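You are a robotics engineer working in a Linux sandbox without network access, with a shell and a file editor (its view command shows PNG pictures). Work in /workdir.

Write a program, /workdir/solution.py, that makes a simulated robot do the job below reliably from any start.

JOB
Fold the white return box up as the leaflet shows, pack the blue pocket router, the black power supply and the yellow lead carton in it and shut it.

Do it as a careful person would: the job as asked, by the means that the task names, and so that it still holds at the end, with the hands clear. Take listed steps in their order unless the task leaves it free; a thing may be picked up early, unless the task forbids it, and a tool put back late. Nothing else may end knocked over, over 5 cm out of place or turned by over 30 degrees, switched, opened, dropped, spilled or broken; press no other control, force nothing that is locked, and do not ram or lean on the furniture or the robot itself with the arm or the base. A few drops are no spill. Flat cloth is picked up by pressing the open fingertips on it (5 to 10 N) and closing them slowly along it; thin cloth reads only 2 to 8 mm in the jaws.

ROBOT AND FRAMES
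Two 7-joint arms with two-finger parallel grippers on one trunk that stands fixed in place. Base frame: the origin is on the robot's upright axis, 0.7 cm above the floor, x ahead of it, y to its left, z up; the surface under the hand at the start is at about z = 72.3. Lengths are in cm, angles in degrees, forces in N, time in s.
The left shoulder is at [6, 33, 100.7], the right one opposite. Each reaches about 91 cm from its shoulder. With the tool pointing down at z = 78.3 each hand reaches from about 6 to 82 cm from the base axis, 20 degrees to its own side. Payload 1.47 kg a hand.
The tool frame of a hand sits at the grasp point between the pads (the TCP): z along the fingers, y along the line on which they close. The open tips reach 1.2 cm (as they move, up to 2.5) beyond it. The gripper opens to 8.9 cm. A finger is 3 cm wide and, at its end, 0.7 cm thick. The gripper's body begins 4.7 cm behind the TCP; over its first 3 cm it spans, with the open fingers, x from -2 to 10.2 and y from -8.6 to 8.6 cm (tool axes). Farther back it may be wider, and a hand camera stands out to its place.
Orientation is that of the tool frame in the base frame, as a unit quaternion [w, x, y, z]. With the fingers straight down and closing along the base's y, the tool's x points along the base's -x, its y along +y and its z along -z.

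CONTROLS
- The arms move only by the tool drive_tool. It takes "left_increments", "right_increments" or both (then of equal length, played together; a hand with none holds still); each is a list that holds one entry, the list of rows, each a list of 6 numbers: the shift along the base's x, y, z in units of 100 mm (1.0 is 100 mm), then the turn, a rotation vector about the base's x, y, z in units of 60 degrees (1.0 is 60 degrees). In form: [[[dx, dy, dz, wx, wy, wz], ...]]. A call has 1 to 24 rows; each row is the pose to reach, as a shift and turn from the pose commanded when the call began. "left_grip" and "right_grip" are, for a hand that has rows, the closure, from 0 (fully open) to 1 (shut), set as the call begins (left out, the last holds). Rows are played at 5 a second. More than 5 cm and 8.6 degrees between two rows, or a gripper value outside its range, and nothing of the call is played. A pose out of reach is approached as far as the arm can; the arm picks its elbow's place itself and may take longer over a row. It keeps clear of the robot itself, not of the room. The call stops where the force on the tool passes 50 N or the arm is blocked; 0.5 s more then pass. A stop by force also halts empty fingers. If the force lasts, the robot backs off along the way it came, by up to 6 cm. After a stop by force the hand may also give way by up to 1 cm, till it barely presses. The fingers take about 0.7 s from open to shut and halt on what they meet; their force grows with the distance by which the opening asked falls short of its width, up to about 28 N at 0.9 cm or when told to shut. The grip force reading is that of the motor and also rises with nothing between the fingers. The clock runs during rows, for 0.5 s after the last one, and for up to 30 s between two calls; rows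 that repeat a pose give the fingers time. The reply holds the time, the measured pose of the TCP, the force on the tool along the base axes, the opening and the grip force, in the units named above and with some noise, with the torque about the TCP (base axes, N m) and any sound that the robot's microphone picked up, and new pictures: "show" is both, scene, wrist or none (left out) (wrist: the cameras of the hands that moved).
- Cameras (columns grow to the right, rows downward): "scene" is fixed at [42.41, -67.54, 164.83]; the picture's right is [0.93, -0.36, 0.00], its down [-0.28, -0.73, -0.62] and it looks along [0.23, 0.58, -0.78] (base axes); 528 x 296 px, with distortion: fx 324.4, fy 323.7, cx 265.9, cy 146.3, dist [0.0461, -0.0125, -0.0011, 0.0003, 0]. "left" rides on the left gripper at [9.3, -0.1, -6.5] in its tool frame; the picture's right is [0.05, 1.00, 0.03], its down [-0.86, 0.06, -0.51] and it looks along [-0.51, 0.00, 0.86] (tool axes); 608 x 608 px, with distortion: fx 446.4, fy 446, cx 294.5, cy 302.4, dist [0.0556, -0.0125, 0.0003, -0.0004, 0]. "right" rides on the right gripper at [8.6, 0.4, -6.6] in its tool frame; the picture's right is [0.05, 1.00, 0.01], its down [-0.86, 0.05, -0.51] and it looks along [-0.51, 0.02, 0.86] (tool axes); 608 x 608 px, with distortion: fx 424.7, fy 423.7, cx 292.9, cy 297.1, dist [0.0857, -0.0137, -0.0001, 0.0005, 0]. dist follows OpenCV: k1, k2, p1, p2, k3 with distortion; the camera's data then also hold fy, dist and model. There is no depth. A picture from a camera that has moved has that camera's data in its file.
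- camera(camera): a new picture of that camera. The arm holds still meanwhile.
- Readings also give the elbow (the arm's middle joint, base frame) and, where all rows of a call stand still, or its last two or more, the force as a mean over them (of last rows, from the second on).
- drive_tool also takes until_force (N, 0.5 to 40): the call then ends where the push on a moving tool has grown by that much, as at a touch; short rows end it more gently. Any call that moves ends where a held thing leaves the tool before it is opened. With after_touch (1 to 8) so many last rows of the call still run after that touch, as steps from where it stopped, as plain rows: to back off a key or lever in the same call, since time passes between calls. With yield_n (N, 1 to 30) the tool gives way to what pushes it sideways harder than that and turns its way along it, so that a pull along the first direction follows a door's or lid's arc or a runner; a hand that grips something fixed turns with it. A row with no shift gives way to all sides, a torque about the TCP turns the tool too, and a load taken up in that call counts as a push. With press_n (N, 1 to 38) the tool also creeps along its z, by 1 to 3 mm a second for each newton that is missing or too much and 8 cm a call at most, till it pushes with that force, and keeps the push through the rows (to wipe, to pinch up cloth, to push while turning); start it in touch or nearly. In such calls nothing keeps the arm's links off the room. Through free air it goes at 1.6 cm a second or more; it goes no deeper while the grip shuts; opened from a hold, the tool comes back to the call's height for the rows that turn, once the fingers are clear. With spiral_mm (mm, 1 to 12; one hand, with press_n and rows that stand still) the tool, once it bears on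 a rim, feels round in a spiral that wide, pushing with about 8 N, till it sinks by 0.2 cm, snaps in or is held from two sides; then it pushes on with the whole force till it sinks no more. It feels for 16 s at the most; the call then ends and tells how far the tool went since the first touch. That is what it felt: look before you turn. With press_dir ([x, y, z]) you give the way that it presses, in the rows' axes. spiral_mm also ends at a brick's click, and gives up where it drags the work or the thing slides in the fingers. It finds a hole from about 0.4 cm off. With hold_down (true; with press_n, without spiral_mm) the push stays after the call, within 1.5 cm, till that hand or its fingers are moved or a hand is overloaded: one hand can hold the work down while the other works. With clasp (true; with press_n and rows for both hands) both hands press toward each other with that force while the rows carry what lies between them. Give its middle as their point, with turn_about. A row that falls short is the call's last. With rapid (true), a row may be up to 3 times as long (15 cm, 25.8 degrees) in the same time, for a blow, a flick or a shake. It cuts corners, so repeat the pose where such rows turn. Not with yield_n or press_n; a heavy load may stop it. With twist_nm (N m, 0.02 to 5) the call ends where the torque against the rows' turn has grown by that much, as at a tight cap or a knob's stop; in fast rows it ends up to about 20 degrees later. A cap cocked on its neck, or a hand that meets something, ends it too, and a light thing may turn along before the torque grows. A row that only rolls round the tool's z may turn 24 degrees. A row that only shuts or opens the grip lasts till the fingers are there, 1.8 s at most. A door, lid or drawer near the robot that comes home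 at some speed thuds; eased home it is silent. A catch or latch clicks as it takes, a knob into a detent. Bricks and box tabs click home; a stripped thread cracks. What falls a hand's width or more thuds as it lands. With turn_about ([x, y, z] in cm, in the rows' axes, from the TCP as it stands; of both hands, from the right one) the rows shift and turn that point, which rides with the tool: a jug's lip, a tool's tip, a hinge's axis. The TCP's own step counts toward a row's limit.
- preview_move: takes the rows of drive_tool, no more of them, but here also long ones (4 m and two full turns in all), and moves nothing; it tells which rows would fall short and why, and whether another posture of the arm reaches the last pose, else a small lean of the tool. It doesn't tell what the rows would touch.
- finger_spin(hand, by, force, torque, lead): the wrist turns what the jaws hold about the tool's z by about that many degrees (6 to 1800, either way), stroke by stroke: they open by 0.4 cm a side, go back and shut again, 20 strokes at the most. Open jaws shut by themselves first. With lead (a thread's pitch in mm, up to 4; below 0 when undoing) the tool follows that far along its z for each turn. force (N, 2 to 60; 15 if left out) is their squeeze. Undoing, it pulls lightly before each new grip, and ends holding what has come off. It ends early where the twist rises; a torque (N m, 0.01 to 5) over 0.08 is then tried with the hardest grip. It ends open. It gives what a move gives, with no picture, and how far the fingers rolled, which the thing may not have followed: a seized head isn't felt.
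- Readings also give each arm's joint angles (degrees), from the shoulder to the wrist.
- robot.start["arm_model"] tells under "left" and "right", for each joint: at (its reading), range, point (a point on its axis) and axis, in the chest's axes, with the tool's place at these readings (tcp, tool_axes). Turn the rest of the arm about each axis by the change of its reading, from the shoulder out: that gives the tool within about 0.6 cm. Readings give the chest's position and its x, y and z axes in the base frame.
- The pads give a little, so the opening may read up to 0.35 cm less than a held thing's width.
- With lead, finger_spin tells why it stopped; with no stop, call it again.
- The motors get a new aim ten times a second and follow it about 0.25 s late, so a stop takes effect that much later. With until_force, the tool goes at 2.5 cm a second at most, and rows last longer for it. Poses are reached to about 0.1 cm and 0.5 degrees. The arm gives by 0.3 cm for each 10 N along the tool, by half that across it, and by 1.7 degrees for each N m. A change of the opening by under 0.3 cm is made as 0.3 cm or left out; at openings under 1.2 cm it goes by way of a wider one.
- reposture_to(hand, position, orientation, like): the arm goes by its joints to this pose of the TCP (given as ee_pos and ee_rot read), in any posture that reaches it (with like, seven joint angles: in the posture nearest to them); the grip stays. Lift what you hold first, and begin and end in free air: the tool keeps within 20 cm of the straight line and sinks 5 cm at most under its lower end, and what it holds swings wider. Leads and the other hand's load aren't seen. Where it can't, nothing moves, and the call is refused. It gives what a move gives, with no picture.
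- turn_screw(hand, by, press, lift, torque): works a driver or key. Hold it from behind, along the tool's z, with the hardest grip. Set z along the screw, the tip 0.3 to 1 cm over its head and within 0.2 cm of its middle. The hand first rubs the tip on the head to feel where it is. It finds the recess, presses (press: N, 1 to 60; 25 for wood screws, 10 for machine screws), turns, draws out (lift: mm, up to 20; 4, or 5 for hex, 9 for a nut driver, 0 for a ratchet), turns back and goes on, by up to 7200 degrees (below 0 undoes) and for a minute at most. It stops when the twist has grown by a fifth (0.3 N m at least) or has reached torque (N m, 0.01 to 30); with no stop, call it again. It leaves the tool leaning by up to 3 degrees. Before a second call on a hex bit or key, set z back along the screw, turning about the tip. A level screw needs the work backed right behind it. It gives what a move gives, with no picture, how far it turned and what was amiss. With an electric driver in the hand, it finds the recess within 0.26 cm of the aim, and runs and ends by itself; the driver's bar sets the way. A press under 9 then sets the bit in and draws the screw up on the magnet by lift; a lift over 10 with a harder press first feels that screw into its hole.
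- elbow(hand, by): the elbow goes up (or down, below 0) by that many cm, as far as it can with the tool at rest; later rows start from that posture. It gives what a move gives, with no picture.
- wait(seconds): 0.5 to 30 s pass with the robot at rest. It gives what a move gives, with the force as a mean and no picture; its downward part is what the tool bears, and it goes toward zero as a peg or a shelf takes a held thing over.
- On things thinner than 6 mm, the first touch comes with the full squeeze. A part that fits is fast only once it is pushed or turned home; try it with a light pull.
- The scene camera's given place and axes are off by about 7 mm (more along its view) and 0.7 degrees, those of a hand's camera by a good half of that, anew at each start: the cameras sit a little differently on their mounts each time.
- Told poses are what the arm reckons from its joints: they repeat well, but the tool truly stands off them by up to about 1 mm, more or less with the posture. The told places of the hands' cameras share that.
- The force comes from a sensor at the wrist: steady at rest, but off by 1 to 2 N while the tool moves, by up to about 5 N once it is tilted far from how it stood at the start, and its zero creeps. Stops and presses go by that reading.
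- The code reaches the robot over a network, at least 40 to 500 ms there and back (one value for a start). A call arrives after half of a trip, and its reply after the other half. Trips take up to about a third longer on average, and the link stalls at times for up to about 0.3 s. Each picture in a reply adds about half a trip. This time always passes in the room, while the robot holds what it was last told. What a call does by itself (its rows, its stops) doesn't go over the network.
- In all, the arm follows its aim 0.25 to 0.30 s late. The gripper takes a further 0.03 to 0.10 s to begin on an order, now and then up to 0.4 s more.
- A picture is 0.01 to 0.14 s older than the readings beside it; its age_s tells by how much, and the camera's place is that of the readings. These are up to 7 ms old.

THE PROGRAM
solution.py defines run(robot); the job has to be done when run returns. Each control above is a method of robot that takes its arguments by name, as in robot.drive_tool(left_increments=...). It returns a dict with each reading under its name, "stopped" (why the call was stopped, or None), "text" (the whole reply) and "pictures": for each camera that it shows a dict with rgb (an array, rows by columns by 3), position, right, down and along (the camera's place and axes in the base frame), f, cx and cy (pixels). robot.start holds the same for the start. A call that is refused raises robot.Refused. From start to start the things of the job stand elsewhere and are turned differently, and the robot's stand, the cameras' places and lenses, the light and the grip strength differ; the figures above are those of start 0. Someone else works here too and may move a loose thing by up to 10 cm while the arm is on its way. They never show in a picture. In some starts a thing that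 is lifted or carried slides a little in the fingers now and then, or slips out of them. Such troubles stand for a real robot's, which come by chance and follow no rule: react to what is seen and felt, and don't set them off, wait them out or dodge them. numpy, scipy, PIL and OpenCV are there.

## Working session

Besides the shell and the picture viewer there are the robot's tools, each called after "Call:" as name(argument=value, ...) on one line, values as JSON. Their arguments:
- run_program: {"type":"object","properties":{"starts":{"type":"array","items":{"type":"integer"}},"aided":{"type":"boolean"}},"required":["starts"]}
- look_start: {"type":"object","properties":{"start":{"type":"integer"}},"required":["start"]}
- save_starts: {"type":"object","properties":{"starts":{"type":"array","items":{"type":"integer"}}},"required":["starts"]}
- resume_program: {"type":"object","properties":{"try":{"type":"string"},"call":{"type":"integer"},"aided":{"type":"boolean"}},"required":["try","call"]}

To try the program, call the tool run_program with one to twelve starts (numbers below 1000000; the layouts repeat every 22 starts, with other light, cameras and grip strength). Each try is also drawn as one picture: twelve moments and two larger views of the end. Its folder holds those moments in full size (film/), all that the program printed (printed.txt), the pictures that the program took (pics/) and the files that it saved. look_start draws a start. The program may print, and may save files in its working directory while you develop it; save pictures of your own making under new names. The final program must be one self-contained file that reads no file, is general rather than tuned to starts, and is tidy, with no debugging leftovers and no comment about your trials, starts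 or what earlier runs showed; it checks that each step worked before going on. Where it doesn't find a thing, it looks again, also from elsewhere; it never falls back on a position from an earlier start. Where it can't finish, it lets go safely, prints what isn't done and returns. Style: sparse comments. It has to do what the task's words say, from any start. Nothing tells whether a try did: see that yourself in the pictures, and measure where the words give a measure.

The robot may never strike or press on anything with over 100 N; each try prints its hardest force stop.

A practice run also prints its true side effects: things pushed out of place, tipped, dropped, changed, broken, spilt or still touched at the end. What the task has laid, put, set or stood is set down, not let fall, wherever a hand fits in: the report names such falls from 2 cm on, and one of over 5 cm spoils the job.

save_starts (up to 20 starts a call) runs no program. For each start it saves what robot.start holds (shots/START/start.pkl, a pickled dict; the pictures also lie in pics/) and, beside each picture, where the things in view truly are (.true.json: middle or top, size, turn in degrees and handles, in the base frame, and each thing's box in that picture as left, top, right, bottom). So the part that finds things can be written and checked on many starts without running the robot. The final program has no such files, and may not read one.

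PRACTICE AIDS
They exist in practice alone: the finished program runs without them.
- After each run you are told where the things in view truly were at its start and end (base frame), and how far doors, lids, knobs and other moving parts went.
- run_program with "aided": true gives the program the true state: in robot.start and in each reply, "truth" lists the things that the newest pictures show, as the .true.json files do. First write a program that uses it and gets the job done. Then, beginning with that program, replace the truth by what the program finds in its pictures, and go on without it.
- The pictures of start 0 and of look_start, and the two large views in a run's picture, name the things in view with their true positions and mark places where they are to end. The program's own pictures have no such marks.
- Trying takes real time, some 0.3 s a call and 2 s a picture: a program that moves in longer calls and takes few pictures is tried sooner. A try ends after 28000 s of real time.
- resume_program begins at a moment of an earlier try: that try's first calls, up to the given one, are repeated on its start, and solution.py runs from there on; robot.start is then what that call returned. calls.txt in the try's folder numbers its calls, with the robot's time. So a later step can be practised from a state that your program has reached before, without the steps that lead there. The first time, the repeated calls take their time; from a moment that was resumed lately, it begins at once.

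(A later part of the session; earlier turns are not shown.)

Call:
resume_program(try="026_start7", call=108, aided=true)

```text
start 7: the program ran to its end; ended at 385 s after 72 calls; force stops 0; side effects: none; picture: runs/031_start7/film.png
truly, at the start (base frame, cm): white return box middle [55.1, -11.3, 72.9], turned 3.0 degrees; blue pocket router middle [51.0, -36.8, 73.8], turned 72.0 degrees; white return box inside top [55.1, -11.1, 73.1], turned 3.0 degrees; black power supply middle [58.2, 32.3, 73.9], turned -36.0 degrees; yellow lead carton middle [66.0, -35.7, 73.9], turned 14.0 degrees; white return box left lid wing middle [42.6, 8.9, 72.9], turned to 0.0 degrees (shut 90.0, open 0.0); white return box lid middle [54.1, 9.2, 72.9], turned to 0.0 degrees (shut 90.0, open 0.0); white return box left back ear middle [42.1, -1.5, 72.9], turned to 0.0 degrees (shut 90.0, open 0.0); white return box back wall middle [54.6, -0.8, 72.9], turned to -0.0 degrees (shut 90.0, open 0.0); white return box lid flap middle [53.6, 18.7, 72.9], turned to 0.0 degrees (shut 90.0, open 0.0); white return box left side middle [42.6, -12.0, 72.9], turned to 0.0 degrees (shut 90.0, open 0.0); white return box right lid wing middle [65.6, 10.1, 72.9], turned to 0.0 degrees (shut 90.0, open 0.0); white return box right back ear middle [67.1, -0.2, 72.9], turned to 0.0 degrees (shut 90.0, open 0.0); white return box left front ear middle [43.2, -22.7, 72.9], turned to -0.0 degrees (shut 90.0, open 0.0); white return box inner wall middle [55.9, -27.1, 72.9], turned to 0.0 degrees (shut 90.0, open 0.0); white return box wall top middle [55.8, -24.5, 72.9], turned to -0.0 degrees (shut 90.0, open 0.0)
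truly, at the end (base frame, cm): white return box middle [54.1, -11.4, 73.0], turned 1.0 degrees; blue pocket router middle [51.0, -36.8, 73.8], turned 72.0 degrees; white return box inside top [54.1, -11.2, 73.1], turned 1.0 degrees; black power supply middle [58.2, 32.3, 73.9], turned -36.0 degrees; yellow lead carton middle [66.0, -35.7, 73.9], turned 14.0 degrees; white return box right back ear middle [61.5, -3.2, 75.3], turned to 83.8 degrees (shut 90.0, open 0.0); white return box left back ear middle [46.5, -3.4, 75.3], turned to 83.6 degrees (shut 90.0, open 0.0); white return box wall top middle [54.1, -19.3, 77.6], turned to 92.2 degrees (shut 90.0, open 0.0); white return box back wall middle [54.0, -0.9, 72.9], turned to -0.0 degrees (shut 90.0, open 0.0); white return box right side middle [64.2, -11.3, 75.3], turned to 90.1 degrees (shut 90.0, open 0.0); white return box inner wall middle [54.1, -18.9, 75.3], turned to 86.9 degrees (shut 90.0, open 0.0); white return box left side middle [43.9, -11.5, 75.3], turned to 90.0 degrees (shut 90.0, open 0.0); white return box front wall middle [54.1, -19.6, 75.3], turned to 89.4 degrees (shut 90.0, open 0.0); white return box lid middle [53.9, 9.1, 73.4], turned to 3.7 degrees (shut 90.0, open 0.0); white return box right lid wing middle [65.4, 9.5, 73.5], turned to 0.1 degrees (shut 90.0, open 0.0); white return box left lid wing middle [42.3, 9.3, 73.5], turned to 0.1 degrees (shut 90.0, open 0.0)
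truly, parts that move: white return box left lid wing turns from 90 (shut) to 0 (open) degrees: 0 at the start, 0 to 0.1 on the way, 0.1 at the end; white return box lid turns from 90 (shut) to 0 (open) degrees: 0 at the start, 0 to 11.9 on the way, 3.7 at the end; white return box left back ear turns from 90 (shut) to 0 (open) degrees: 0 at the start, 0 to 83.7 on the way, 83.6 at the end; white return box back wall turns from 90 (shut) to 0 (open) degrees: -0 at the start, -2.1 to 8.2 on the way, -0 at the end; white return box lid flap turns from 90 (shut) to 0 (open) degrees: 0 at the start, 0 to 125.3 on the way, 66 at the end; white return box left side turns from 90 (shut) to 0 (open) degrees: 0 at the start, 0 to 90 on the way, 90 at the end; white return box right lid wing turns from 90 (shut) to 0 (open) degrees: 0 at the start, 0 to 0.1 on the way, 0.1 at the end; white return box right back ear turns from 90 (shut) to 0 (open) degrees: 0 at the start, 0 to 83.8 on the way, 83.8 at the end
```

```bash
/workdir/L
```

```text
runs/031_start7
== {fr wall: 89, inner wall: 87, L bk ear: 84, L fr ear: 90, L side: 90, R bk ear: 84, R fr ear: 90, R side: 90, wall top: 92} (([0. , 0.1 , 0.12]), 1.0, 0)
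edge [-0.14 33.52 0.12] [-1.02 8.25 0.42] 0.0 t 250.5
18 [-0.13 32.25 7.52] [-1.44 6.6 1.15] 0.0 t 253.6
== {bk wall: 8, lid: 12, lid flap: 2} (([-0. , -0.1 , 0.12]), 1.0, 0)
34 [-0.2 28.89 13.32] [-0.24 0.58 0.01] 0.0 t 256.3
== {bk wall: 0, lid: 4, lid flap: 1} (([-0. , -0.1 , 0.12]), 1.0, 0)
50 [-0.29 24.58 18.11] [ 0.04 -0.06 -0.32] 0.0 t 258.9
== {} (([-0. , -0.1 , 0.12]), 1.0, 0)
== rest {} (([-0. , -0.1 , 0.12]), 1.0, 0)
 [-0.19 21.51 18.3 ] [-0.05 -0.28 -0.35] 0.0 t 269.0
== 58 {} (([-0. , -0.1 , 0.12]), 1.0, 0)
 [-0.13 6.12 17.79] [ 0.25 -0.22 -0.58] 0.0 t 272.5
== 90 {} (([-0. , -0.1 , 0.12]), 1.0, 0)
== rest {} (([ 0.1 , -0.1 , 0.12]), 1.0, 0)
== above {} (([-0.5 , -0.19, 0.22]), 0.0, 0)
== rocked {} (([-0.5 , -0.19, 0.22]), 0.0, 0)
 [ 0.03 18.88 0.87] [-0.01 -0.18 33.34] 0.0 t 301.4
== {bk wall: -2, lid: 2} (([-0.5 , -0.19, 0.22]), 0.0, 0)
== {} (([-0.5 , -0.19, 0.22]), 0.0, 0)
[ 54.4 -11.1 72.78] 0.2864765102770832
edge [13.44 22.86 0.3 ] [2.4 0.69 4.81] 0.0 t 310.2
30 [12.58 22.82 1.6 ] [-0.12 0.04 -0.4 ] 0.0 t 314.1
90 [ 9.88 22.91 3.41] [ 0.01 -0.04 -0.47] 0.0 t 318.9
top [ 6.8 23.01 0.52] [ 0.11 -0.24 -0.27] 0.0 t 322.0
== pressed {} (([-0. , -0. , 0.22]), 0.0, 0)
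== wing {} (([-0. , -0. , 0.22]), 0.0, 0)
edge [-13.34 22.82 0.46] [-0.11 -0.29 -0.6 ] 0.0 t 333.2
30 [-12.73 22.9 2.53] [-0.05 -0.22 -0.37] 0.0 t 336.3
90 [-10.11 22.99 3.6 ] [-0.03 -0.08 -0.4 ] 0.0 t 341.2
top [-7.28 23.01 0.61] [ 0.05 -0.14 -0.16] 0.0 t 344.2
== pressed {} (([-0. , -0. , 0.22]), 0.0, 0)
== wing {} (([-0. , -0. , 0.22]), 0.0, 0)
== {} (([-0. , -0. , 0.22]), 0.0, 0)
== {} (([-0. , -0. , 0.22]), 0.0, 0)
[ 54.4 -11.1 72.78] 0.2864765102770832
edge [-0.11 33.55 0.07] [-0.35 13.69 -0.26] 0.0 t 355.7
30 [-0.11 32.92 2.15] [-2.21 13.17 2.29] 0.0 t 358.8
90 [-0.12 29.73 3.41] [ 1.08 3.47 -0.72] 0.0 t 363.6
top [-0.08 27.89 2.87] [-0.04 2.29 2.66] 0.0 t 365.6
== pressed {lid flap: 125} (([-0. , -0. , 0.22]), 0.0, 0)
== flap {lid flap: 66} (([-0. , -0. , 0.22]), 0.0, 0)
== free {lid: 3} (([-0.3 , -0.3 , 0.22]), 1.0, 0)
== bk {bk wall: 0} (([-0.3 , -0.3 , 0.22]), 1.0, 0)
[ 54.1 -11.4 72.82] [[ 1. -0.02 0. ]
 [ 0.02 1. 0. ]
 [ 0. 0. 1. ]]
180 385.1 s camera
```

```bash
cd /workdir && ls && cat lib0.py
```

```text
L
S
am.py
exp.py
fitk.py
lib0.py
lib1.py
pics
runs
shots
solution.py
start0
truth.py
v
vis0.py
import numpy as np, cv2, json, pickle
from scipy.spatial.transform import Rotation as Rot
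np.set_printoptions(precision=2,suppress=True,linewidth=200)
_LOG=[]
def log(*a):
    if not _LOG: _LOG.append(open('log.txt','w'))
    print(*a,file=_LOG[0],flush=True)
def quat_R(q): return Rot.from_quat([q[1],q[2],q[3],q[0]]).as_matrix()
def R_quat(R):
    q=Rot.from_matrix(R).as_quat(); return [float(q[3]),float(q[0]),float(q[1]),float(q[2])]
def rot(axis,deg):
    a=np.array(axis,float); a/=np.linalg.norm(a); t=np.radians(deg)
    K=np.array([[0,-a[2],a[1]],[a[2],0,-a[0]],[-a[1],a[0],0]])
    return np.eye(3)+np.sin(t)*K+(1-np.cos(t))*K@K
X,Y,Z=np.eye(3)
def V(*a): return np.array(a,float)
def ori(cam,lean_to=0,lean=0):
    "camera azimuth; the body leans toward azimuth lean_to"
    return rot(rot(Z,lean_to)@Y,lean)@rot(Z,cam)@np.diag([1.,-1,-1])
def rv(R): return Rot.from_matrix(R).as_rotvec()
class Kin:
    def __init__(s,m,chest):
        s.at=np.array(m['at']); s.lim=np.array(m['range']); s.P=np.array(m['point'])+chest; s.A=np.array(m['axis'])
        s.tcp=np.array(m['tcp'])+chest; s.R=np.array(m['tool_axes']).T
    def fk(s,q):
        R=np.eye(3); t=np.zeros(3); P=[];A=[]
        for i in range(7):
            p=R@s.P[i]+t; a=R@s.A[i]; P.append(p); A.append(a)
            Q=rot(a,q[i]-s.at[i]); R=Q@R; t=Q@(t-p)+p
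        return R@s.tcp+t,R@s.R,np.array(P),np.array(A)
    def ik(s,p,R,q0,it=60,pull=0.3):
        q=np.array(q0,float)
        for k in range(it):
            t,Q,P,A=s.fk(q)
            e=np.r_[(p-t)/30,rv(R@Q.T)]
            J=np.vstack([np.cross(A,t-P).T/30,A.T])
            Ji=J.T@np.linalg.inv(J@J.T+1e-3*np.eye(6))
            g=np.zeros(7); g[2]=-np.radians(q[2])*(pull if k<it-15 else 0)
            d=Ji@e+(np.eye(7)-Ji@J)@g
            d*=min(1,.4/max(1e-9,abs(d).max()))
            q=np.clip(q+np.degrees(d),s.lim[:,0]+2,s.lim[:,1]-2)
            if abs(d).max()<1e-4: break
        return q,np.linalg.norm(e)*30
    def nice(s,p,R):
        az=np.degrees(np.arctan2(*(p-s.P[0])[1::-1]))
        cam=np.degrees(np.arctan2(R[1,0]+R[0,1],R[0,0]-R[1,1]))
        sg=s.A[0][2]
        j7=-sg*((cam-az+180)%360-180)
        return s.ik(p,R,[sg*az,10,0,100,0,70,np.clip(j7,-160,160)])
class Bot:
    def __init__(s,robot):
        s.r=robot; s.last=robot.start
        s.cmd={h:s.pose(h) for h in ('left','right')}
        if 'arm_model' in s.last: s.kin={h:Kin(s.last['arm_model'][h],np.array(s.last['chest position'])) for h in s.cmd}
    def pose(s,h): return np.array(s.last[h+'_ee_pos'],float),quat_R(s.last[h+'_ee_rot'])
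    def F(s,h): return np.array(s.last.get(h+'_mean force',s.last[h+'_contact_force']))
    def rep(s,h,p,R):
        p=np.array(p,float); q,e=s.kin[h].nice(p,R)
        s.last=s.r.reposture_to(hand=h,position=list(map(float,p)),orientation=R_quat(R),like=list(map(float,q))); s.cmd[h]=s.pose(h)
        log('rep',h,q,e,s.last[h+'_joint angles'],s.pose(h)[0]-p,s.extra())
    def extra(s):
        return {k:v for k,v in s.last.items() if v is not None and not k.startswith(('left_','right_','chest','text','truth','pictures','left joints','right joints','stops so far'))}
    def shot(s,h,name=None):
        r=s.r.camera(camera=h)
        if name: pickle.dump((r,{k:v for k,v in s.last.items() if k!='pictures'}),open(name+'.pkl','wb'))
        return r
    def go(s,step=4.0,astep=7.0,grip=None,rest=0,**kw):
        goals={h:kw.pop(h) for h in ('left','right') if h in kw}
        goals={h:(g if isinstance(g,list) else [g]) for h,g in goals.items()}
        paths={h:[] for h in goals}; cur={h:s.cmd[h] for h in goals}
        for j in range(len(next(iter(goals.values())))):
            n=1
            for h in goals:
                p,R=goals[h][j]; p0,R0=cur[h]
                n=max(n,int(np.ceil(np.linalg.norm(np.array(p)-p0)/step)),int(np.ceil(np.degrees(np.linalg.norm(rv(R@R0.T)))/astep)))
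            for h in goals:
                p,R=goals[h][j]; p0,R0=cur[h]; w=rv(R@R0.T)
                paths[h]+=[(p0+(np.array(p)-p0)*k/n,Rot.from_rotvec(w*k/n).as_matrix()@R0) for k in range(1,n+1)]
                cur[h]=paths[h][-1]
        for h in goals: paths[h]+=[cur[h]]*rest; n=len(paths[h])
        for i in range(0,n,24):
            a=dict(kw)
            for h in paths:
                p0,R0=s.cmd[h]
                a[h+'_increments']=[[[*map(float,(p-p0)/10),*map(float,np.degrees(rv(R@R0.T))/60)] for p,R in paths[h][i:i+24]]]
                if grip is not None: a[h+'_grip']=grip
            s.last=s.r.drive_tool(**a)
            ex=s.extra(); odd=len(ex)>1 or 'press_n' in kw
            for h in paths: s.cmd[h]=paths[h][i:i+24][-1] if not odd else s.pose(h)
            if odd: log('  !',{k:str(v)[:110] for k,v in ex.items() if not k.startswith('stopped ')})
            if s.last['stopped'] or 'out of reach' in s.last['text'] or (odd and 'until_force' in kw): break
        return s.last
def tr(r): return {t['name'].replace('white return box ',''):t for t in r.get('truth',[])}
def angles(r): return {k:round(t['now']) for k,t in tr(r).items() if abs(t.get('now',0))>.5}
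def tipz(w): return np.sqrt(5.5**2-(w/2-.9)**2)-3.0
class Frame:
    def __init__(s,o,yaw): s.o=np.array(o,float); s.R=rot(Z,yaw); s.yaw=yaw
    def __call__(s,p,R,pt=(0,0,2.43)):
        Rw=s.R@R; return s.o+s.R@np.array(p,float)-Rw@np.array(pt,float),Rw
    def inv(s,pose,pt=(0,0,2.43)): return s.R.T@(pose[0]+pose[1]@np.array(pt,float)-s.o)
KQ=np.array([1570,1200,732,740,639,788,1e4])*100
def push(b,h,pose,F,pt=(0,0,2.43)):
    "pose to command so that the tool stands at pose and exerts F at pt"
    F=np.array(F,float)
    t,R,P,A=b.kin[h].fk(b.last[h+'_joint angles']); z=pose[1][:,2]
    dq=np.cross(A,t+R@np.array(pt,float)-P)@F/KQ
    return pose[0]+np.cross(A,t-P).T@dq+.021*F+.011*z*(z@F), Rot.from_rotvec(A.T@dq).as_matrix()@pose[1]
def true_frame(r):
    T=tr(r); bx=T['white return box']; c=np.array(bx['centre']); yaw=bx['yaw']
    for n,sg in (('lid flap',1),('lid',1),('inner wall',-1)):
        if n in T and abs(T[n]['pivot'][2]-c[2])<.2:
            d=sg*(np.array(T[n]['pivot'])-c); yaw=np.degrees(np.arctan2(d[1],d[0]))-90; break
    return Frame([c[0],c[1],(c[2]-.15+bx['foot_top_z'][0])/2],yaw)
```

```bash
cd /workdir && cat am.py | head -50 && cat lib1.py && cat exp.py && cat L S
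```

```text
AM={'left': {'at': [24.67, 1.57, 8.91, 114.97, -0.27, 63.5, -146.23], 'range': [[-175.0, 175.0], [-116.0, 118.0], [-175.0, 175.0], [-3.0, 181.0], [-175.0, 175.0], [-95.0, 178.0], [-175.0, 175.0]], 'point': [[6.0, 33.0, 0.0], [6.0, 33.0, 0.0], [6.73, 32.67, 29.29], [11.1, 29.76, 29.15], [39.5, 10.87, 20.79], [39.5, 10.87, 20.79], [45.82, 6.65, 11.09]], 'axis': [[0.0, 0.0, -1.0], [0.4174, 0.9087, 0.0], [-0.0248, 0.0114, -0.9996], [0.5531, 0.8331, -0.0042], [-0.7444, 0.4965, 0.4465], [0.5548, 0.832, 0.0], [0.0002, -0.0001, 1.0]], 'slides': [False, False, False, False, False, False, False], 'tcp': [45.81, 6.66, -3.89], 'tool_axes': [[-1.0, -0.0013, 0.0002], [-0.0013, 1.0, 0.0001], [-0.0002, 0.0001, -1.0]]}, 'right': {'at': [69.22, -43.36, -49.75, 124.88, -31.71, 86.98, -149.54], 'range': [[-175.0, 175.0], [-116.0, 118.0], [-175.0, 175.0], [-3.0, 181.0], [-175.0, 175.0], [-95.0, 178.0], [-175.0, 175.0]], 'point': [[6.0, -33.0, 0.0], [6.0, -33.0, 0.0], [-1.14, -51.81, 21.3], [3.49, -50.92, 23.63], [35.34, -36.95, 28.44], [35.34, -36.95, 28.44], [41.91, -33.11, 18.75]], 'axis': [[0.0, 0.0, 1.0], [-0.935, 0.3547, 0.0], [-0.2436, -0.6419, 0.7271], [-0.4073, 0.748, 0.524], [0.8614, 0.5053, -0.0519], [-0.5061, 0.8625, -0.0011], [0.0012, -0.0005, -1.0]], 'slides': [False, False, False, False, False, False, False], 'tcp': [41.92, -33.12, 3.77], 'tool_axes': [[-1.0, 0.001, -0.0012], [0.001, 1.0, -0.0005], [0.0012, -0.0005, -1.0]]}}
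TIP=2.43
def cs(a): return np.cos(np.radians(a)),np.sin(np.radians(a))
class Work:
    "moves in the box frame: u away from the robot, v to the lid"
    def __init__(s,robot,B):
        s.b=Bot(robot); s.r=robot
        if not hasattr(s.b,'kin'): 
            s.b.kin={h:Kin(AM[h],V(0,0,100.7)) for h in AM}
        if robot.start['t']>0:
            for h in AM: s.b.cmd[h]=push(s.b,h,s.b.cmd[h],-s.b.F(h))
        s.set(B)
    def set(s,B):
        s.o=B.o; s.m=1 if B.R[1,1]>0 else -1
        s.A=B.R@np.diag([s.m,1,1]); s.Bh,s.Fh=('left','right') if s.m>0 else ('right','left')
    def pose(s,h,p,R,pt=(0,0,TIP),F=None):
        M=np.diag([1,s.m,1]); Rw=s.A@R@M; pt=M@V(*pt)
        q=(s.o+s.A@V(*p)-Rw@pt,Rw)
        return q if F is None else push(s.b,h,q,s.A@V(*F),pt)
    def go(s,h,*wps,**k): return s.b.go(**{h:[s.pose(h,*w) for w in wps]},**k)
    def go2(s,fw,bw,**k): return s.b.go(**{s.Fh:[s.pose(s.Fh,*w) for w in fw],s.Bh:[s.pose(s.Bh,*w) for w in bw]},**k)
    def rep(s,h,p,R): s.b.rep(h,*s.pose(h,p,R))
    def at(s,h,pt=(0,0,TIP)):
        p,R=s.b.pose(h); return s.A.T@(p+R@(V(*pt)*[1,s.m,1])-s.o)
    def Rof(s,h): return s.A.T@s.b.pose(h)[1]@np.diag([1,s.m,1])
    def F(s,h): return s.A.T@s.b.F(h)
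    def st(s,h,tag=''): log(tag,s.at(h),s.F(h),s.b.last[h+'_gripper_width'],'t',s.b.last['t'])
    def look(s,tag='',cam='scene'):
        r=s.b.shot(cam); T=tr(r); bx=T.get('white return box')
        a={k:t['now'] for k,t in T.items() if 'now' in t}; old=s.__dict__.setdefault('ang',{})
        ch={k:round(v) for k,v in sorted(a.items()) if abs(v-old.get(k,0))>.7}; old.update({k:a[k] for k in ch})
        log('==',tag,ch,bx and (s.A.T@(bx['centre']-s.o),bx['yaw'],bx['tilt'])); return r
    def up(s,h,z=9):
        p=s.at(h); s.go(h,((p[0],p[1],z),s.Rof(h)),step=2.5)
    def hold(s,h,u,v,f=32,lean=25):
        az=90 if h==s.Bh else -90; R=ori(az,az,lean); pt=(1.5,0,TIP)
        s.go(h,((u,v,8),R,pt),((u,v,1.2),R,pt),grip=1)
        s.go(h,((u,v,.3),R,pt),((u,v,.27),R,pt,(0,0,-f)),step=.4,rest=2)
def arc(hinge,d,a,r,R,pt,N=0,T=0):
    c,s=cs(a); d=V(*d); e=c*d+s*Z; n=-s*d+c*Z
    return (V(*hinge)+r*e-.15*n,R,pt,-N*e+T*n)
def lift(w,h,hinge,d,L,R,pt,N=12,Tm=6):
    e=V(*hinge)*[1,1,0]+L*V(*d); d=V(*d)
    w.go(h,(e+.8*d+8*Z,R,pt),(e+.8*d+Z,R,pt),grip=1)
    w.go(h,(e+.6*d,R,pt,-Z),(e,R,pt,-Z),(e,R,pt,-N*d-.5*Z),step=.3,rest=2); w.st(h,'edge')
    w.go(h,*[arc(hinge,d,a,L,R,pt,N,Tm*min(1,a/18)) for a in (0,2,4,6,10,15,20,25,30)],rest=2); w.st(h,'30')
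def fold(w,h,hinge,d,L,R,pt,top,T=3,dwell=0):
    lift(w,h,hinge,d,L,R,pt)
    p2=V(*pt)-.6*Z
    w.go(h,arc(hinge,d,25,L+.5,R,pt),arc(hinge,d,9,L+.6,R,p2),rest=1)
    w.go(h,*[arc(hinge,d,a,L,R,p2,7-a*.06,min(4,(a-9)*.2)) for a in [9,14,*range(20,91,10)]],rest=2); w.st(h,'90')
    w.go(h,*[arc(hinge,d,a,L-.75,R,pt,0,3) for a in range(100,top,10)],arc(hinge,d,top,L-.8,R,pt,0,T),rest=2); w.st(h,'top')
    if dwell: w.r.wait(seconds=dwell)
    w.look('pressed',h)
    w.go(h,*[arc(hinge,d,a,L-.5,R,pt) for a in range(top-15,85,-15)],arc(hinge,d,80,L+.3,R,pt),arc(hinge,d,85,L+4,R,pt))
def ear(w,h,su,sv,top,dwell=0):
    hv=7.85 if sv>0 else -7.7; R=ori(90*sv); r=4.0
    def wp(a,z=1.9,gap=0):
        c,s=cs(a); e=V(-su*s,sv*c,0); n=V(su*c,sv*s,0)
        sup=max(1.5*abs(n[1])+.47*abs(n[0]),.85*abs(n[1])+1.25*abs(n[0]))
        return (V(su*10.15,hv,z)+r*e+(sup+.15+gap)*n,R)
    w.go(h,wp(0,8,3),wp(0,5.5,3)); w.go(h,wp(0,1.9,3),step=1.2)
    w.go(h,*[wp(a) for a in [*range(0,top,12),top]],step=1.5,rest=2); w.st(h,'ear')
    if dwell: w.r.wait(seconds=dwell)
    w.look('pressed',h)
    w.go(h,wp(135),wp(115,1.5),wp(95,1),wp(75,.7),wp(65,.7),wp(65,9))

def roll(a1,phi,r,R,pt,N=0,T=0):
    c,s=cs(a1+min(90,phi*.75)); c1,s1=cs(a1); H=V(0,-8.15-4.7*c1-.7*c,.15+4.7*s1+.7*s)
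    return arc(H,(0,-1,0),a1+phi,r,R,pt,N,T)
def front_up(w,h):
    H=(0,-12.85,.15); d=V(0,-1,0); R=ori(-90,-90,1); pt=V(-1.5,0,TIP); e=V(0,-18.07,0)
    w.go(h,(e+.8*d+9*Z,R,pt),(e+.8*d+Z,R,pt),grip=1)
    w.go(h,(e+.6*d,R,pt,-Z),(e,R,pt,-Z),(e,R,pt,-12*d-.5*Z),step=.3,rest=2); w.st(h,'edge')
    w.go(h,*[arc(H,d,a,5.22,R,pt,12,4*min(1,a/30)) for a in (0,2,4,7,*range(10,61,5))],rest=2); w.st(h,60)
    w.go(h,arc(H,d,50,5.9,R,pt),arc(H,d,20,6.2,R,pt),rest=1); w.look('rest',h)


def front(w,F):
    front_up(w,F)
    R=ori(-90,-90,12); p2=V(-1.5,0,TIP-1)
    w.go(F,roll(0,22,5.3,R,p2),roll(0,22,4.55,R,p2,3),roll(3,28,4.55,R,p2,3,1),roll(10,38,4.55,R,p2,3,2),step=.5)
    w.go(F,*[roll(a,48,4.55,ori(-90,-90,12-(a-10)*.3),p2,2,2) for a in (20,30,40)])
    R=ori(-90); pt=V(-1.5,0,TIP)
    w.go(F,*[roll(a,50,3.55,R,pt,0,2) for a in (50,60,70,80,86)],rest=2); w.st(F); w.look('90',F)
    front2(w,F)
def front2(w,F):
    R=ori(-90); pt=V(-1.5,0,TIP)
    for ph in ([(50,2.5,3),(50,1.4,4)],[(60,1.2,7),(70,1.2,9)],[(80,1.2,10),(90,1.2,14)]):
        w.go(F,*[roll(89,p,r,R,pt,0,T) for p,r,T in ph],rest=2,step=.5); w.st(F); w.look(ph[-1],F)
    w.go(F,((0,-6.25,5),R,pt,(0,0,-18)),rest=2); w.st(F); w.look('top',F)
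    R=ori(-90,90,4); pt=V(1.5,0,TIP)
    w.go(F,roll(90,80,0,R,pt),roll(90,85,2,R,pt))
    for ph in ([(90,105),(90,120)],[(90,135),(90,150)],[(90,160),(90,170)],[(90,180)],[(90,186)]):
        w.go(F,*[roll(a,p,3.4 if p>110 else 2.6,R,pt,0,4) for a,p in ph],rest=2,step=1); w.st(F); w.look(ph[-1],F)
    w.go(F,((0,-3,2),R),((0,-4,10),R)); w.look('free',F)

def lidpt(be,la,r,R,pt,T=0,off=0):
    c,s=cs(be); H=V(0,8.15+4.7*c,.15+4.7*s); c,s=cs(be+la)
    return arc(H+off*V(0,-s,c),(0,1,0),be+la,r,R,pt,0,T)

def guard_wp(lean,f=20):
    c,s=cs(lean*.35); return ((0,-8.3,5),ori(-90,-90,lean),(-.2,0,TIP),(0,f*s,-f*c))
def guard(w,F):
    p,R,pt,_=guard_wp(30)
    w.go(F,((0,-9,10),R,pt),((0,-8.4,5.6),R,pt),grip=1)
    w.go(F,(p,R,pt),guard_wp(30),step=.4,rest=2); w.st(F,'guard')
def lidface(be,la,r,R,T=0):
    c,s=cs(be+la); n=R.T@V(0,-s,c)
    return lidpt(be,la,r,R,(0,0,TIP),T,-1.5*abs(n[0])-.47*abs(n[1]))
def back(w):
    B=w.Bh; H=(0,8.15,.15); R=ori(90,90,1); pt=V(-1.5,0,TIP); e=V(0,31.95,0); d=Y
    w.go(B,(e+.8*d+9*Z,R,pt),(e+.8*d+Z,R,pt),grip=1)
    w.go(B,(e+.6*d,R,pt,-Z),(e,R,pt,-Z),(e,R,pt,-6*d-.5*Z),step=.3,rest=2); w.st(B,'edge')
    for A in ((0,.5,1,2,4,7,10,14,18),(22,26,30,34),(38,42,46,50)):
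        w.go(B,*[arc(H,d,a,23.8-.12*min(1,a/25)**2,R,pt,6,1) for a in A],rest=2); w.st(B,A[-1]); w.look('',B)
    w.go(B,*[arc(H,d,a,23.8-.12*min(1,a/50)**2,R,pt,5,0) for a in (44,38,32,26,20,15)],arc(H,d,14,25,R,pt)); w.look('rest',B)
    R=ori(90,90,20); pt=(-1.5,0,TIP-1.5)
    w.go(B,arc(H,Y,8,25.5,R,pt)); w.go(B,arc(H,Y,8,23.8,R,pt,3),step=.5)
    w.go(B,*[arc(H,Y,a,23.7,R,pt,3,1) for a in range(8,60,5)],rest=2); w.st(B); w.look('58',B)
    w.go(B,*[lidface(a,12,17-(a-50)*.1,R,1) for a in range(50,93,6)],rest=2); w.st(B); w.look('90',B); w.r.wait(seconds=10)
    w.go(B,*[lidface(a,0,14,R) for a in range(95,69,-8)],lidface(65,0,22,R)); w.look('rest',B)
def shut(w,a0):
    F,B=w.Fh,w.Bh; H=(0,8.15,.15)
    R=ori(90,90,33); pt=(-1.5,0,TIP-2)
    w.go(B,((0,28,26),R),arc(H,Y,a0+8,27,R,pt),arc(H,Y,a0,23,R,pt),grip=1)
    w.go(B,arc(H,Y,a0,20.15,R,pt,2),step=.5)
    w.go(B,*[arc(H,Y,a,20.05,R,pt,2,1) for a in range(a0,58,5)],rest=2); w.st(B); w.look('57')
    w.go(B,*[lidface(a,8,13,R,1) for a in range(54,91,6)],rest=2); w.st(B); w.look('90')
    w.go(B,*[lidface(90,a,13-a*.04,R,1) for a in range(16,53,6)],rest=2); w.st(B); w.look('52')
    for a,l in ((60,30),(65,30),(66,20),(67,12),(70,6),(74,6),(78,6),(81,6)):
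        w.go2([guard_wp(l)],[lidface(90,a,10.5,R,1)],rest=2,step=1); w.st(B,w.F(F)); w.look(a)
        if np.linalg.norm(w.F(B))>15: return
    R6=ori(-90,-90,6)
    w.go(F,((0,-8.5,5.4),R6),((0,-11,5.6),R6),((0,-15,10),R6),step=1); w.look()
    for a,T in ((86,2),(90,3),(92,6)):
        w.go(B,lidface(90,a,10.5,R,T),rest=2,step=.4); w.st(B); w.look(a)
    w.r.wait(seconds=20)
    w.go(B,((0,-2,10),R),((0,6,22),R),step=1); w.look('free'); w.r.wait(seconds=30); w.look()
def lid_frame(w):
    T=tr(w.look()); T.update(tr(w.look('',w.Bh))); d=np.array(T['lid flap']['pivot'])-T['back wall']['pivot']; yaw=np.degrees(np.arctan2(d[1],d[0]))-90
    o=np.array(T['lid']['centre'])-20.5*rot(Z,yaw)@Y; o[2]=72.78; w.set(Frame(o,yaw)); log(o,yaw)
def run(robot):
    w=Work(robot,Frame([54.9,-11.0,72.78],.7)); F,B=w.Fh,w.Bh
    w.hold(F,0,-4,lean=15); w.up(B,12); w.set(true_frame(w.look()))
    back(w)
    w.go(B,((0,30,26),ori(90))); w.up(F,14); R=ori(-90,-90,25); pt=(1.5,0,TIP)
    w.go(F,((0,8,17),R,pt),((0,17.5,14),R,pt)); w.look('above'); w.go(F,((0,17.5,1),R,pt),step=1); w.look('rocked')
    w.go(F,((0,17.5,.3),R,pt),((0,17.5,.27),R,pt,(0,0,-32)),step=.4,rest=2); w.st(F); lid_frame(w)
    w.go(B,((5,28,12),ori(90)))
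    for s in (1,-1):
        fold(w,B,(s*9.7,23,.15),(s,0,0),3.9,rot(Y,s)@ori(90),(0,-s*.47,TIP),172,5); w.look('wing'); w.go(B,((0,29,10),ori(90)))
    lid_frame(w)
    fold(w,B,(0,28.15,.15),(0,1,0),3.8,ori(90,90,1),(-1.5,0,TIP),125,4); w.look('flap')
    w.go(B,((0,33,26),ori(90))); w.go(F,((0,17.5,2),R,pt),((0,17.5,22),R,pt),step=1.5); w.look('free')
    R=ori(-90); w.go(F,((0,3,22),R)); w.go(F,((0,3,1),R),step=1); w.go(F,((0,3,.3),R,(0,0,TIP),(0,0,-3))); w.up(F,10); w.set(true_frame(w.look('back'))); log(w.o,w.A)
#!/bin/bash
cd /workdir; d=$(ls -d runs/* | tail -1); echo $d; cat $d/log.txt | sed "s/'//g; s/array//g; s/left/L/g; s/right/R/g; s/front/fr/g; s/back/bk/g; s/  */ /g"; tail -1 $d/calls.txt
#!/usr/bin/env python3
import sys,cv2,numpy as np,glob
d=sorted(glob.glob('/workdir/runs/*'))[-1]; a=sys.argv[1:]; sc=1.0
if a[0].startswith('r='): d=sorted(glob.glob('/workdir/runs/'+a.pop(0)[2:]+'*'))[-1]
if a[0].startswith('s='): sc=float(a.pop(0)[2:])
fs=sorted(glob.glob(d+'/pics/*.png')); ims=[]
for k in a:
    f=fs[int(k)]; im=cv2.imread(f); print(f)
    im=cv2.resize(im,None,fx=sc*608/im.shape[0],fy=sc*608/im.shape[0],interpolation=cv2.INTER_AREA if sc<1 else cv2.INTER_CUBIC); ims.append(im)
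h=min(i.shape[0] for i in ims); cv2.imwrite('/workdir/v/a.png',np.hstack([i[:h] for i in ims]))
```

View /workdir/start0/pics/000_scene.png

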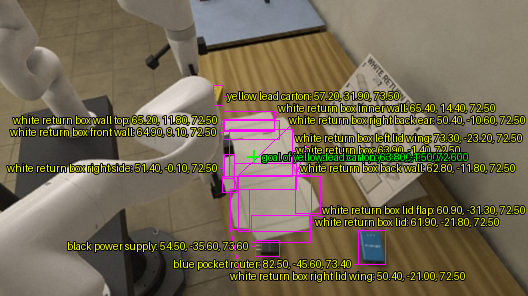

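```bash
cd /workdir && ls v pics | head -80 && cat truth.py vis0.py && sed -n '/^def run/,$p' runs/021_start7/solution.py && sed -n '/^def run/,$p' runs/025_start7/solution.py && sed -n '/^def run/,$p' runs/026_start7/solution.py
```

```text
pics:

v:
a.png
b.png
scenes.png
w0.png
w1.png
w2.png
w3.png
import json, pickle, numpy as np
def truth(i):
    T={}
    for c in ['scene','left','right']:
        for t in json.load(open(f'shots/{i}/pics/000_{c}.true.json'))['things']:
            T[t['name'].replace('white return box ','')]=t
    return T
def start(i): return pickle.load(open(f'shots/{i}/start.pkl','rb'))
import numpy as np, cv2
def project(c,P):
    d=np.asarray(P,float)-c['position']; z=d@c['along']
    x=d@c['right']/z; y=d@c['down']/z; r2=x*x+y*y; k1,k2,p1,p2,k3=c['dist']
    g=1+k1*r2+k2*r2*r2+k3*r2**3
    u=c['f']*(x*g+2*p1*x*y+p2*(r2+2*x*x))+c['cx']; v=c['fy']*(y*g+p1*(r2+2*y*y)+2*p2*x*y)+c['cy']
    bad=(z<=0)|(r2>2.2)
    return np.stack([np.where(bad,-1e4,u),np.where(bad,-1e4,v)],-1)
def ortho(c,o,ex,ey,xr,yr,s):
    xs=np.arange(xr[0],xr[1],1/s); ys=np.arange(yr[0],yr[1],1/s)
    P=np.array(o)+xs[None,:,None]*np.array(ex)+ys[:,None,None]*np.array(ey)
    m=project(c,P).astype('f4')
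    return cv2.remap(np.ascontiguousarray(c['rgb'][...,::-1]),m[...,0],m[...,1],cv2.INTER_CUBIC)
def grid(im,xr,yr,s,d=1,lab=2):
    o=im.copy()
    for x in range(int(np.ceil(xr[0])),int(xr[1])+1):
        if x%d==0: cv2.line(o,(int((x-xr[0])*s),0),(int((x-xr[0])*s),im.shape[0]),(255,80,0) if x%5 else (0,0,255),1)
    for y in range(int(np.ceil(yr[0])),int(yr[1])+1):
        if y%d==0: cv2.line(o,(0,int((y-yr[0])*s)),(im.shape[1],int((y-yr[0])*s)),(255,80,0) if y%5 else (0,0,255),1)
    o=cv2.addWeighted(o,.25,im,.75,0)
    for x in range(int(np.ceil(xr[0])),int(xr[1])+1):
        if x%lab==0: cv2.putText(o,str(x),(int((x-xr[0])*s)-5,12),0,.4,(0,0,255),1)
    for y in range(int(np.ceil(yr[0])),int(yr[1])+1):
        if y%lab==0: cv2.putText(o,str(y),(0,int((y-yr[0])*s)+4),0,.4,(0,0,255),1)
    return o
def run(robot):
    w=Work(robot,true_frame(robot.start)); F,B=w.Fh,w.Bh
    w.rep(B,(0,22,22),ori(90,90,25)); w.rep(F,(5,-12,22),ori(-90))
    w.hold(B,0,5.5)
    for s in (1,-1):
        fold(w,F,(s*10.15,-1,.15),(s,0,0),4.7,rot(Y,s)@ori(-90),(0,s*.47,TIP),150,8,18); w.look('side')
    w.set(true_frame(w.look()))
    for s in (1,-1):
        ear(w,F,s,-1,158); w.look('ear')
    w.hold(F,0,-5); w.up(B)
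    for s in (1,-1):
        ear(w,B,s,1,158); w.look('ear')
    w.hold(B,0,5.5,lean=30); w.up(F); w.set(true_frame(w.look())); log(w.o,w.A)
    front(w,F)
def run(robot):
    w=Work(robot,Frame([54.9,-10.8,72.78],.7)); F,B=w.Fh,w.Bh
    R=ori(-90,90,2); pt=V(1.5,0,TIP); w.st(B,'B')
    w.b.go(**{B:push(w.b,B,w.b.cmd[B],w.A@V(0,9,0),(1.5,0,TIP))},rest=2); w.st(B,'B')
    w.go(F,roll(90,140,3.6,R,pt,0,4),roll(90,140,4.3,R,pt,0,4),roll(90,150,4.3,R,pt,0,4),rest=2,step=.3); w.st(F); w.look('',F)
    for v,z in ((-5.7,1.2),(-5.9,1.5),(-6.1,1.7),(-6.4,1.9),(-6.7,2),(-7,2.1),(-7.3,2.1),(-7.4,1.6)):
        w.go(F,((0,v,z),R,pt,(0,-12,2)),rest=2,step=.3); w.st(F,w.F(B)); w.look('',F)
    w.go(F,((0,-3,2),R),((0,-4,10),R)); w.look('free',F); w.look('',B)
def run(robot):
    w=Work(robot,Frame([54.9,-11.1,72.78],.7)); F,B=w.Fh,w.Bh
    R=ori(-90)
    w.go(F,((0,-7.8,7),R),((0,-7.8,5.6),R))
    for f in (5,12,20,30):
        w.go(F,((0,-7.8,5.05),R,(0,0,TIP),(0,0,-f)),step=.3,rest=2); w.st(F); w.look('',F)
    w.up(F); w.look('free',F); w.look('',B)
    w.up(B,12); w.go(B,((0,26,12),ori(90)))
    w.go(F,((0,0,13),R),((0,15,13),R)); w.hold(F,0,15,lean=20); w.set(true_frame(w.look())); log(w.o,w.A)
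    for s in (1,-1):
        fold(w,B,(s*9.7,22,.15),(s,0,0),3.9,rot(Y,s)@ori(90),(0,-s*.47,TIP),172,5); w.look('wing')
    w.set(true_frame(w.look()))
    fold(w,B,(0,28.15,.15),(0,1,0),3.8,ori(90,90,1),(-1.5,0,TIP),172,6); w.set(true_frame(w.look('flap'))); log(w.o,w.A)
```

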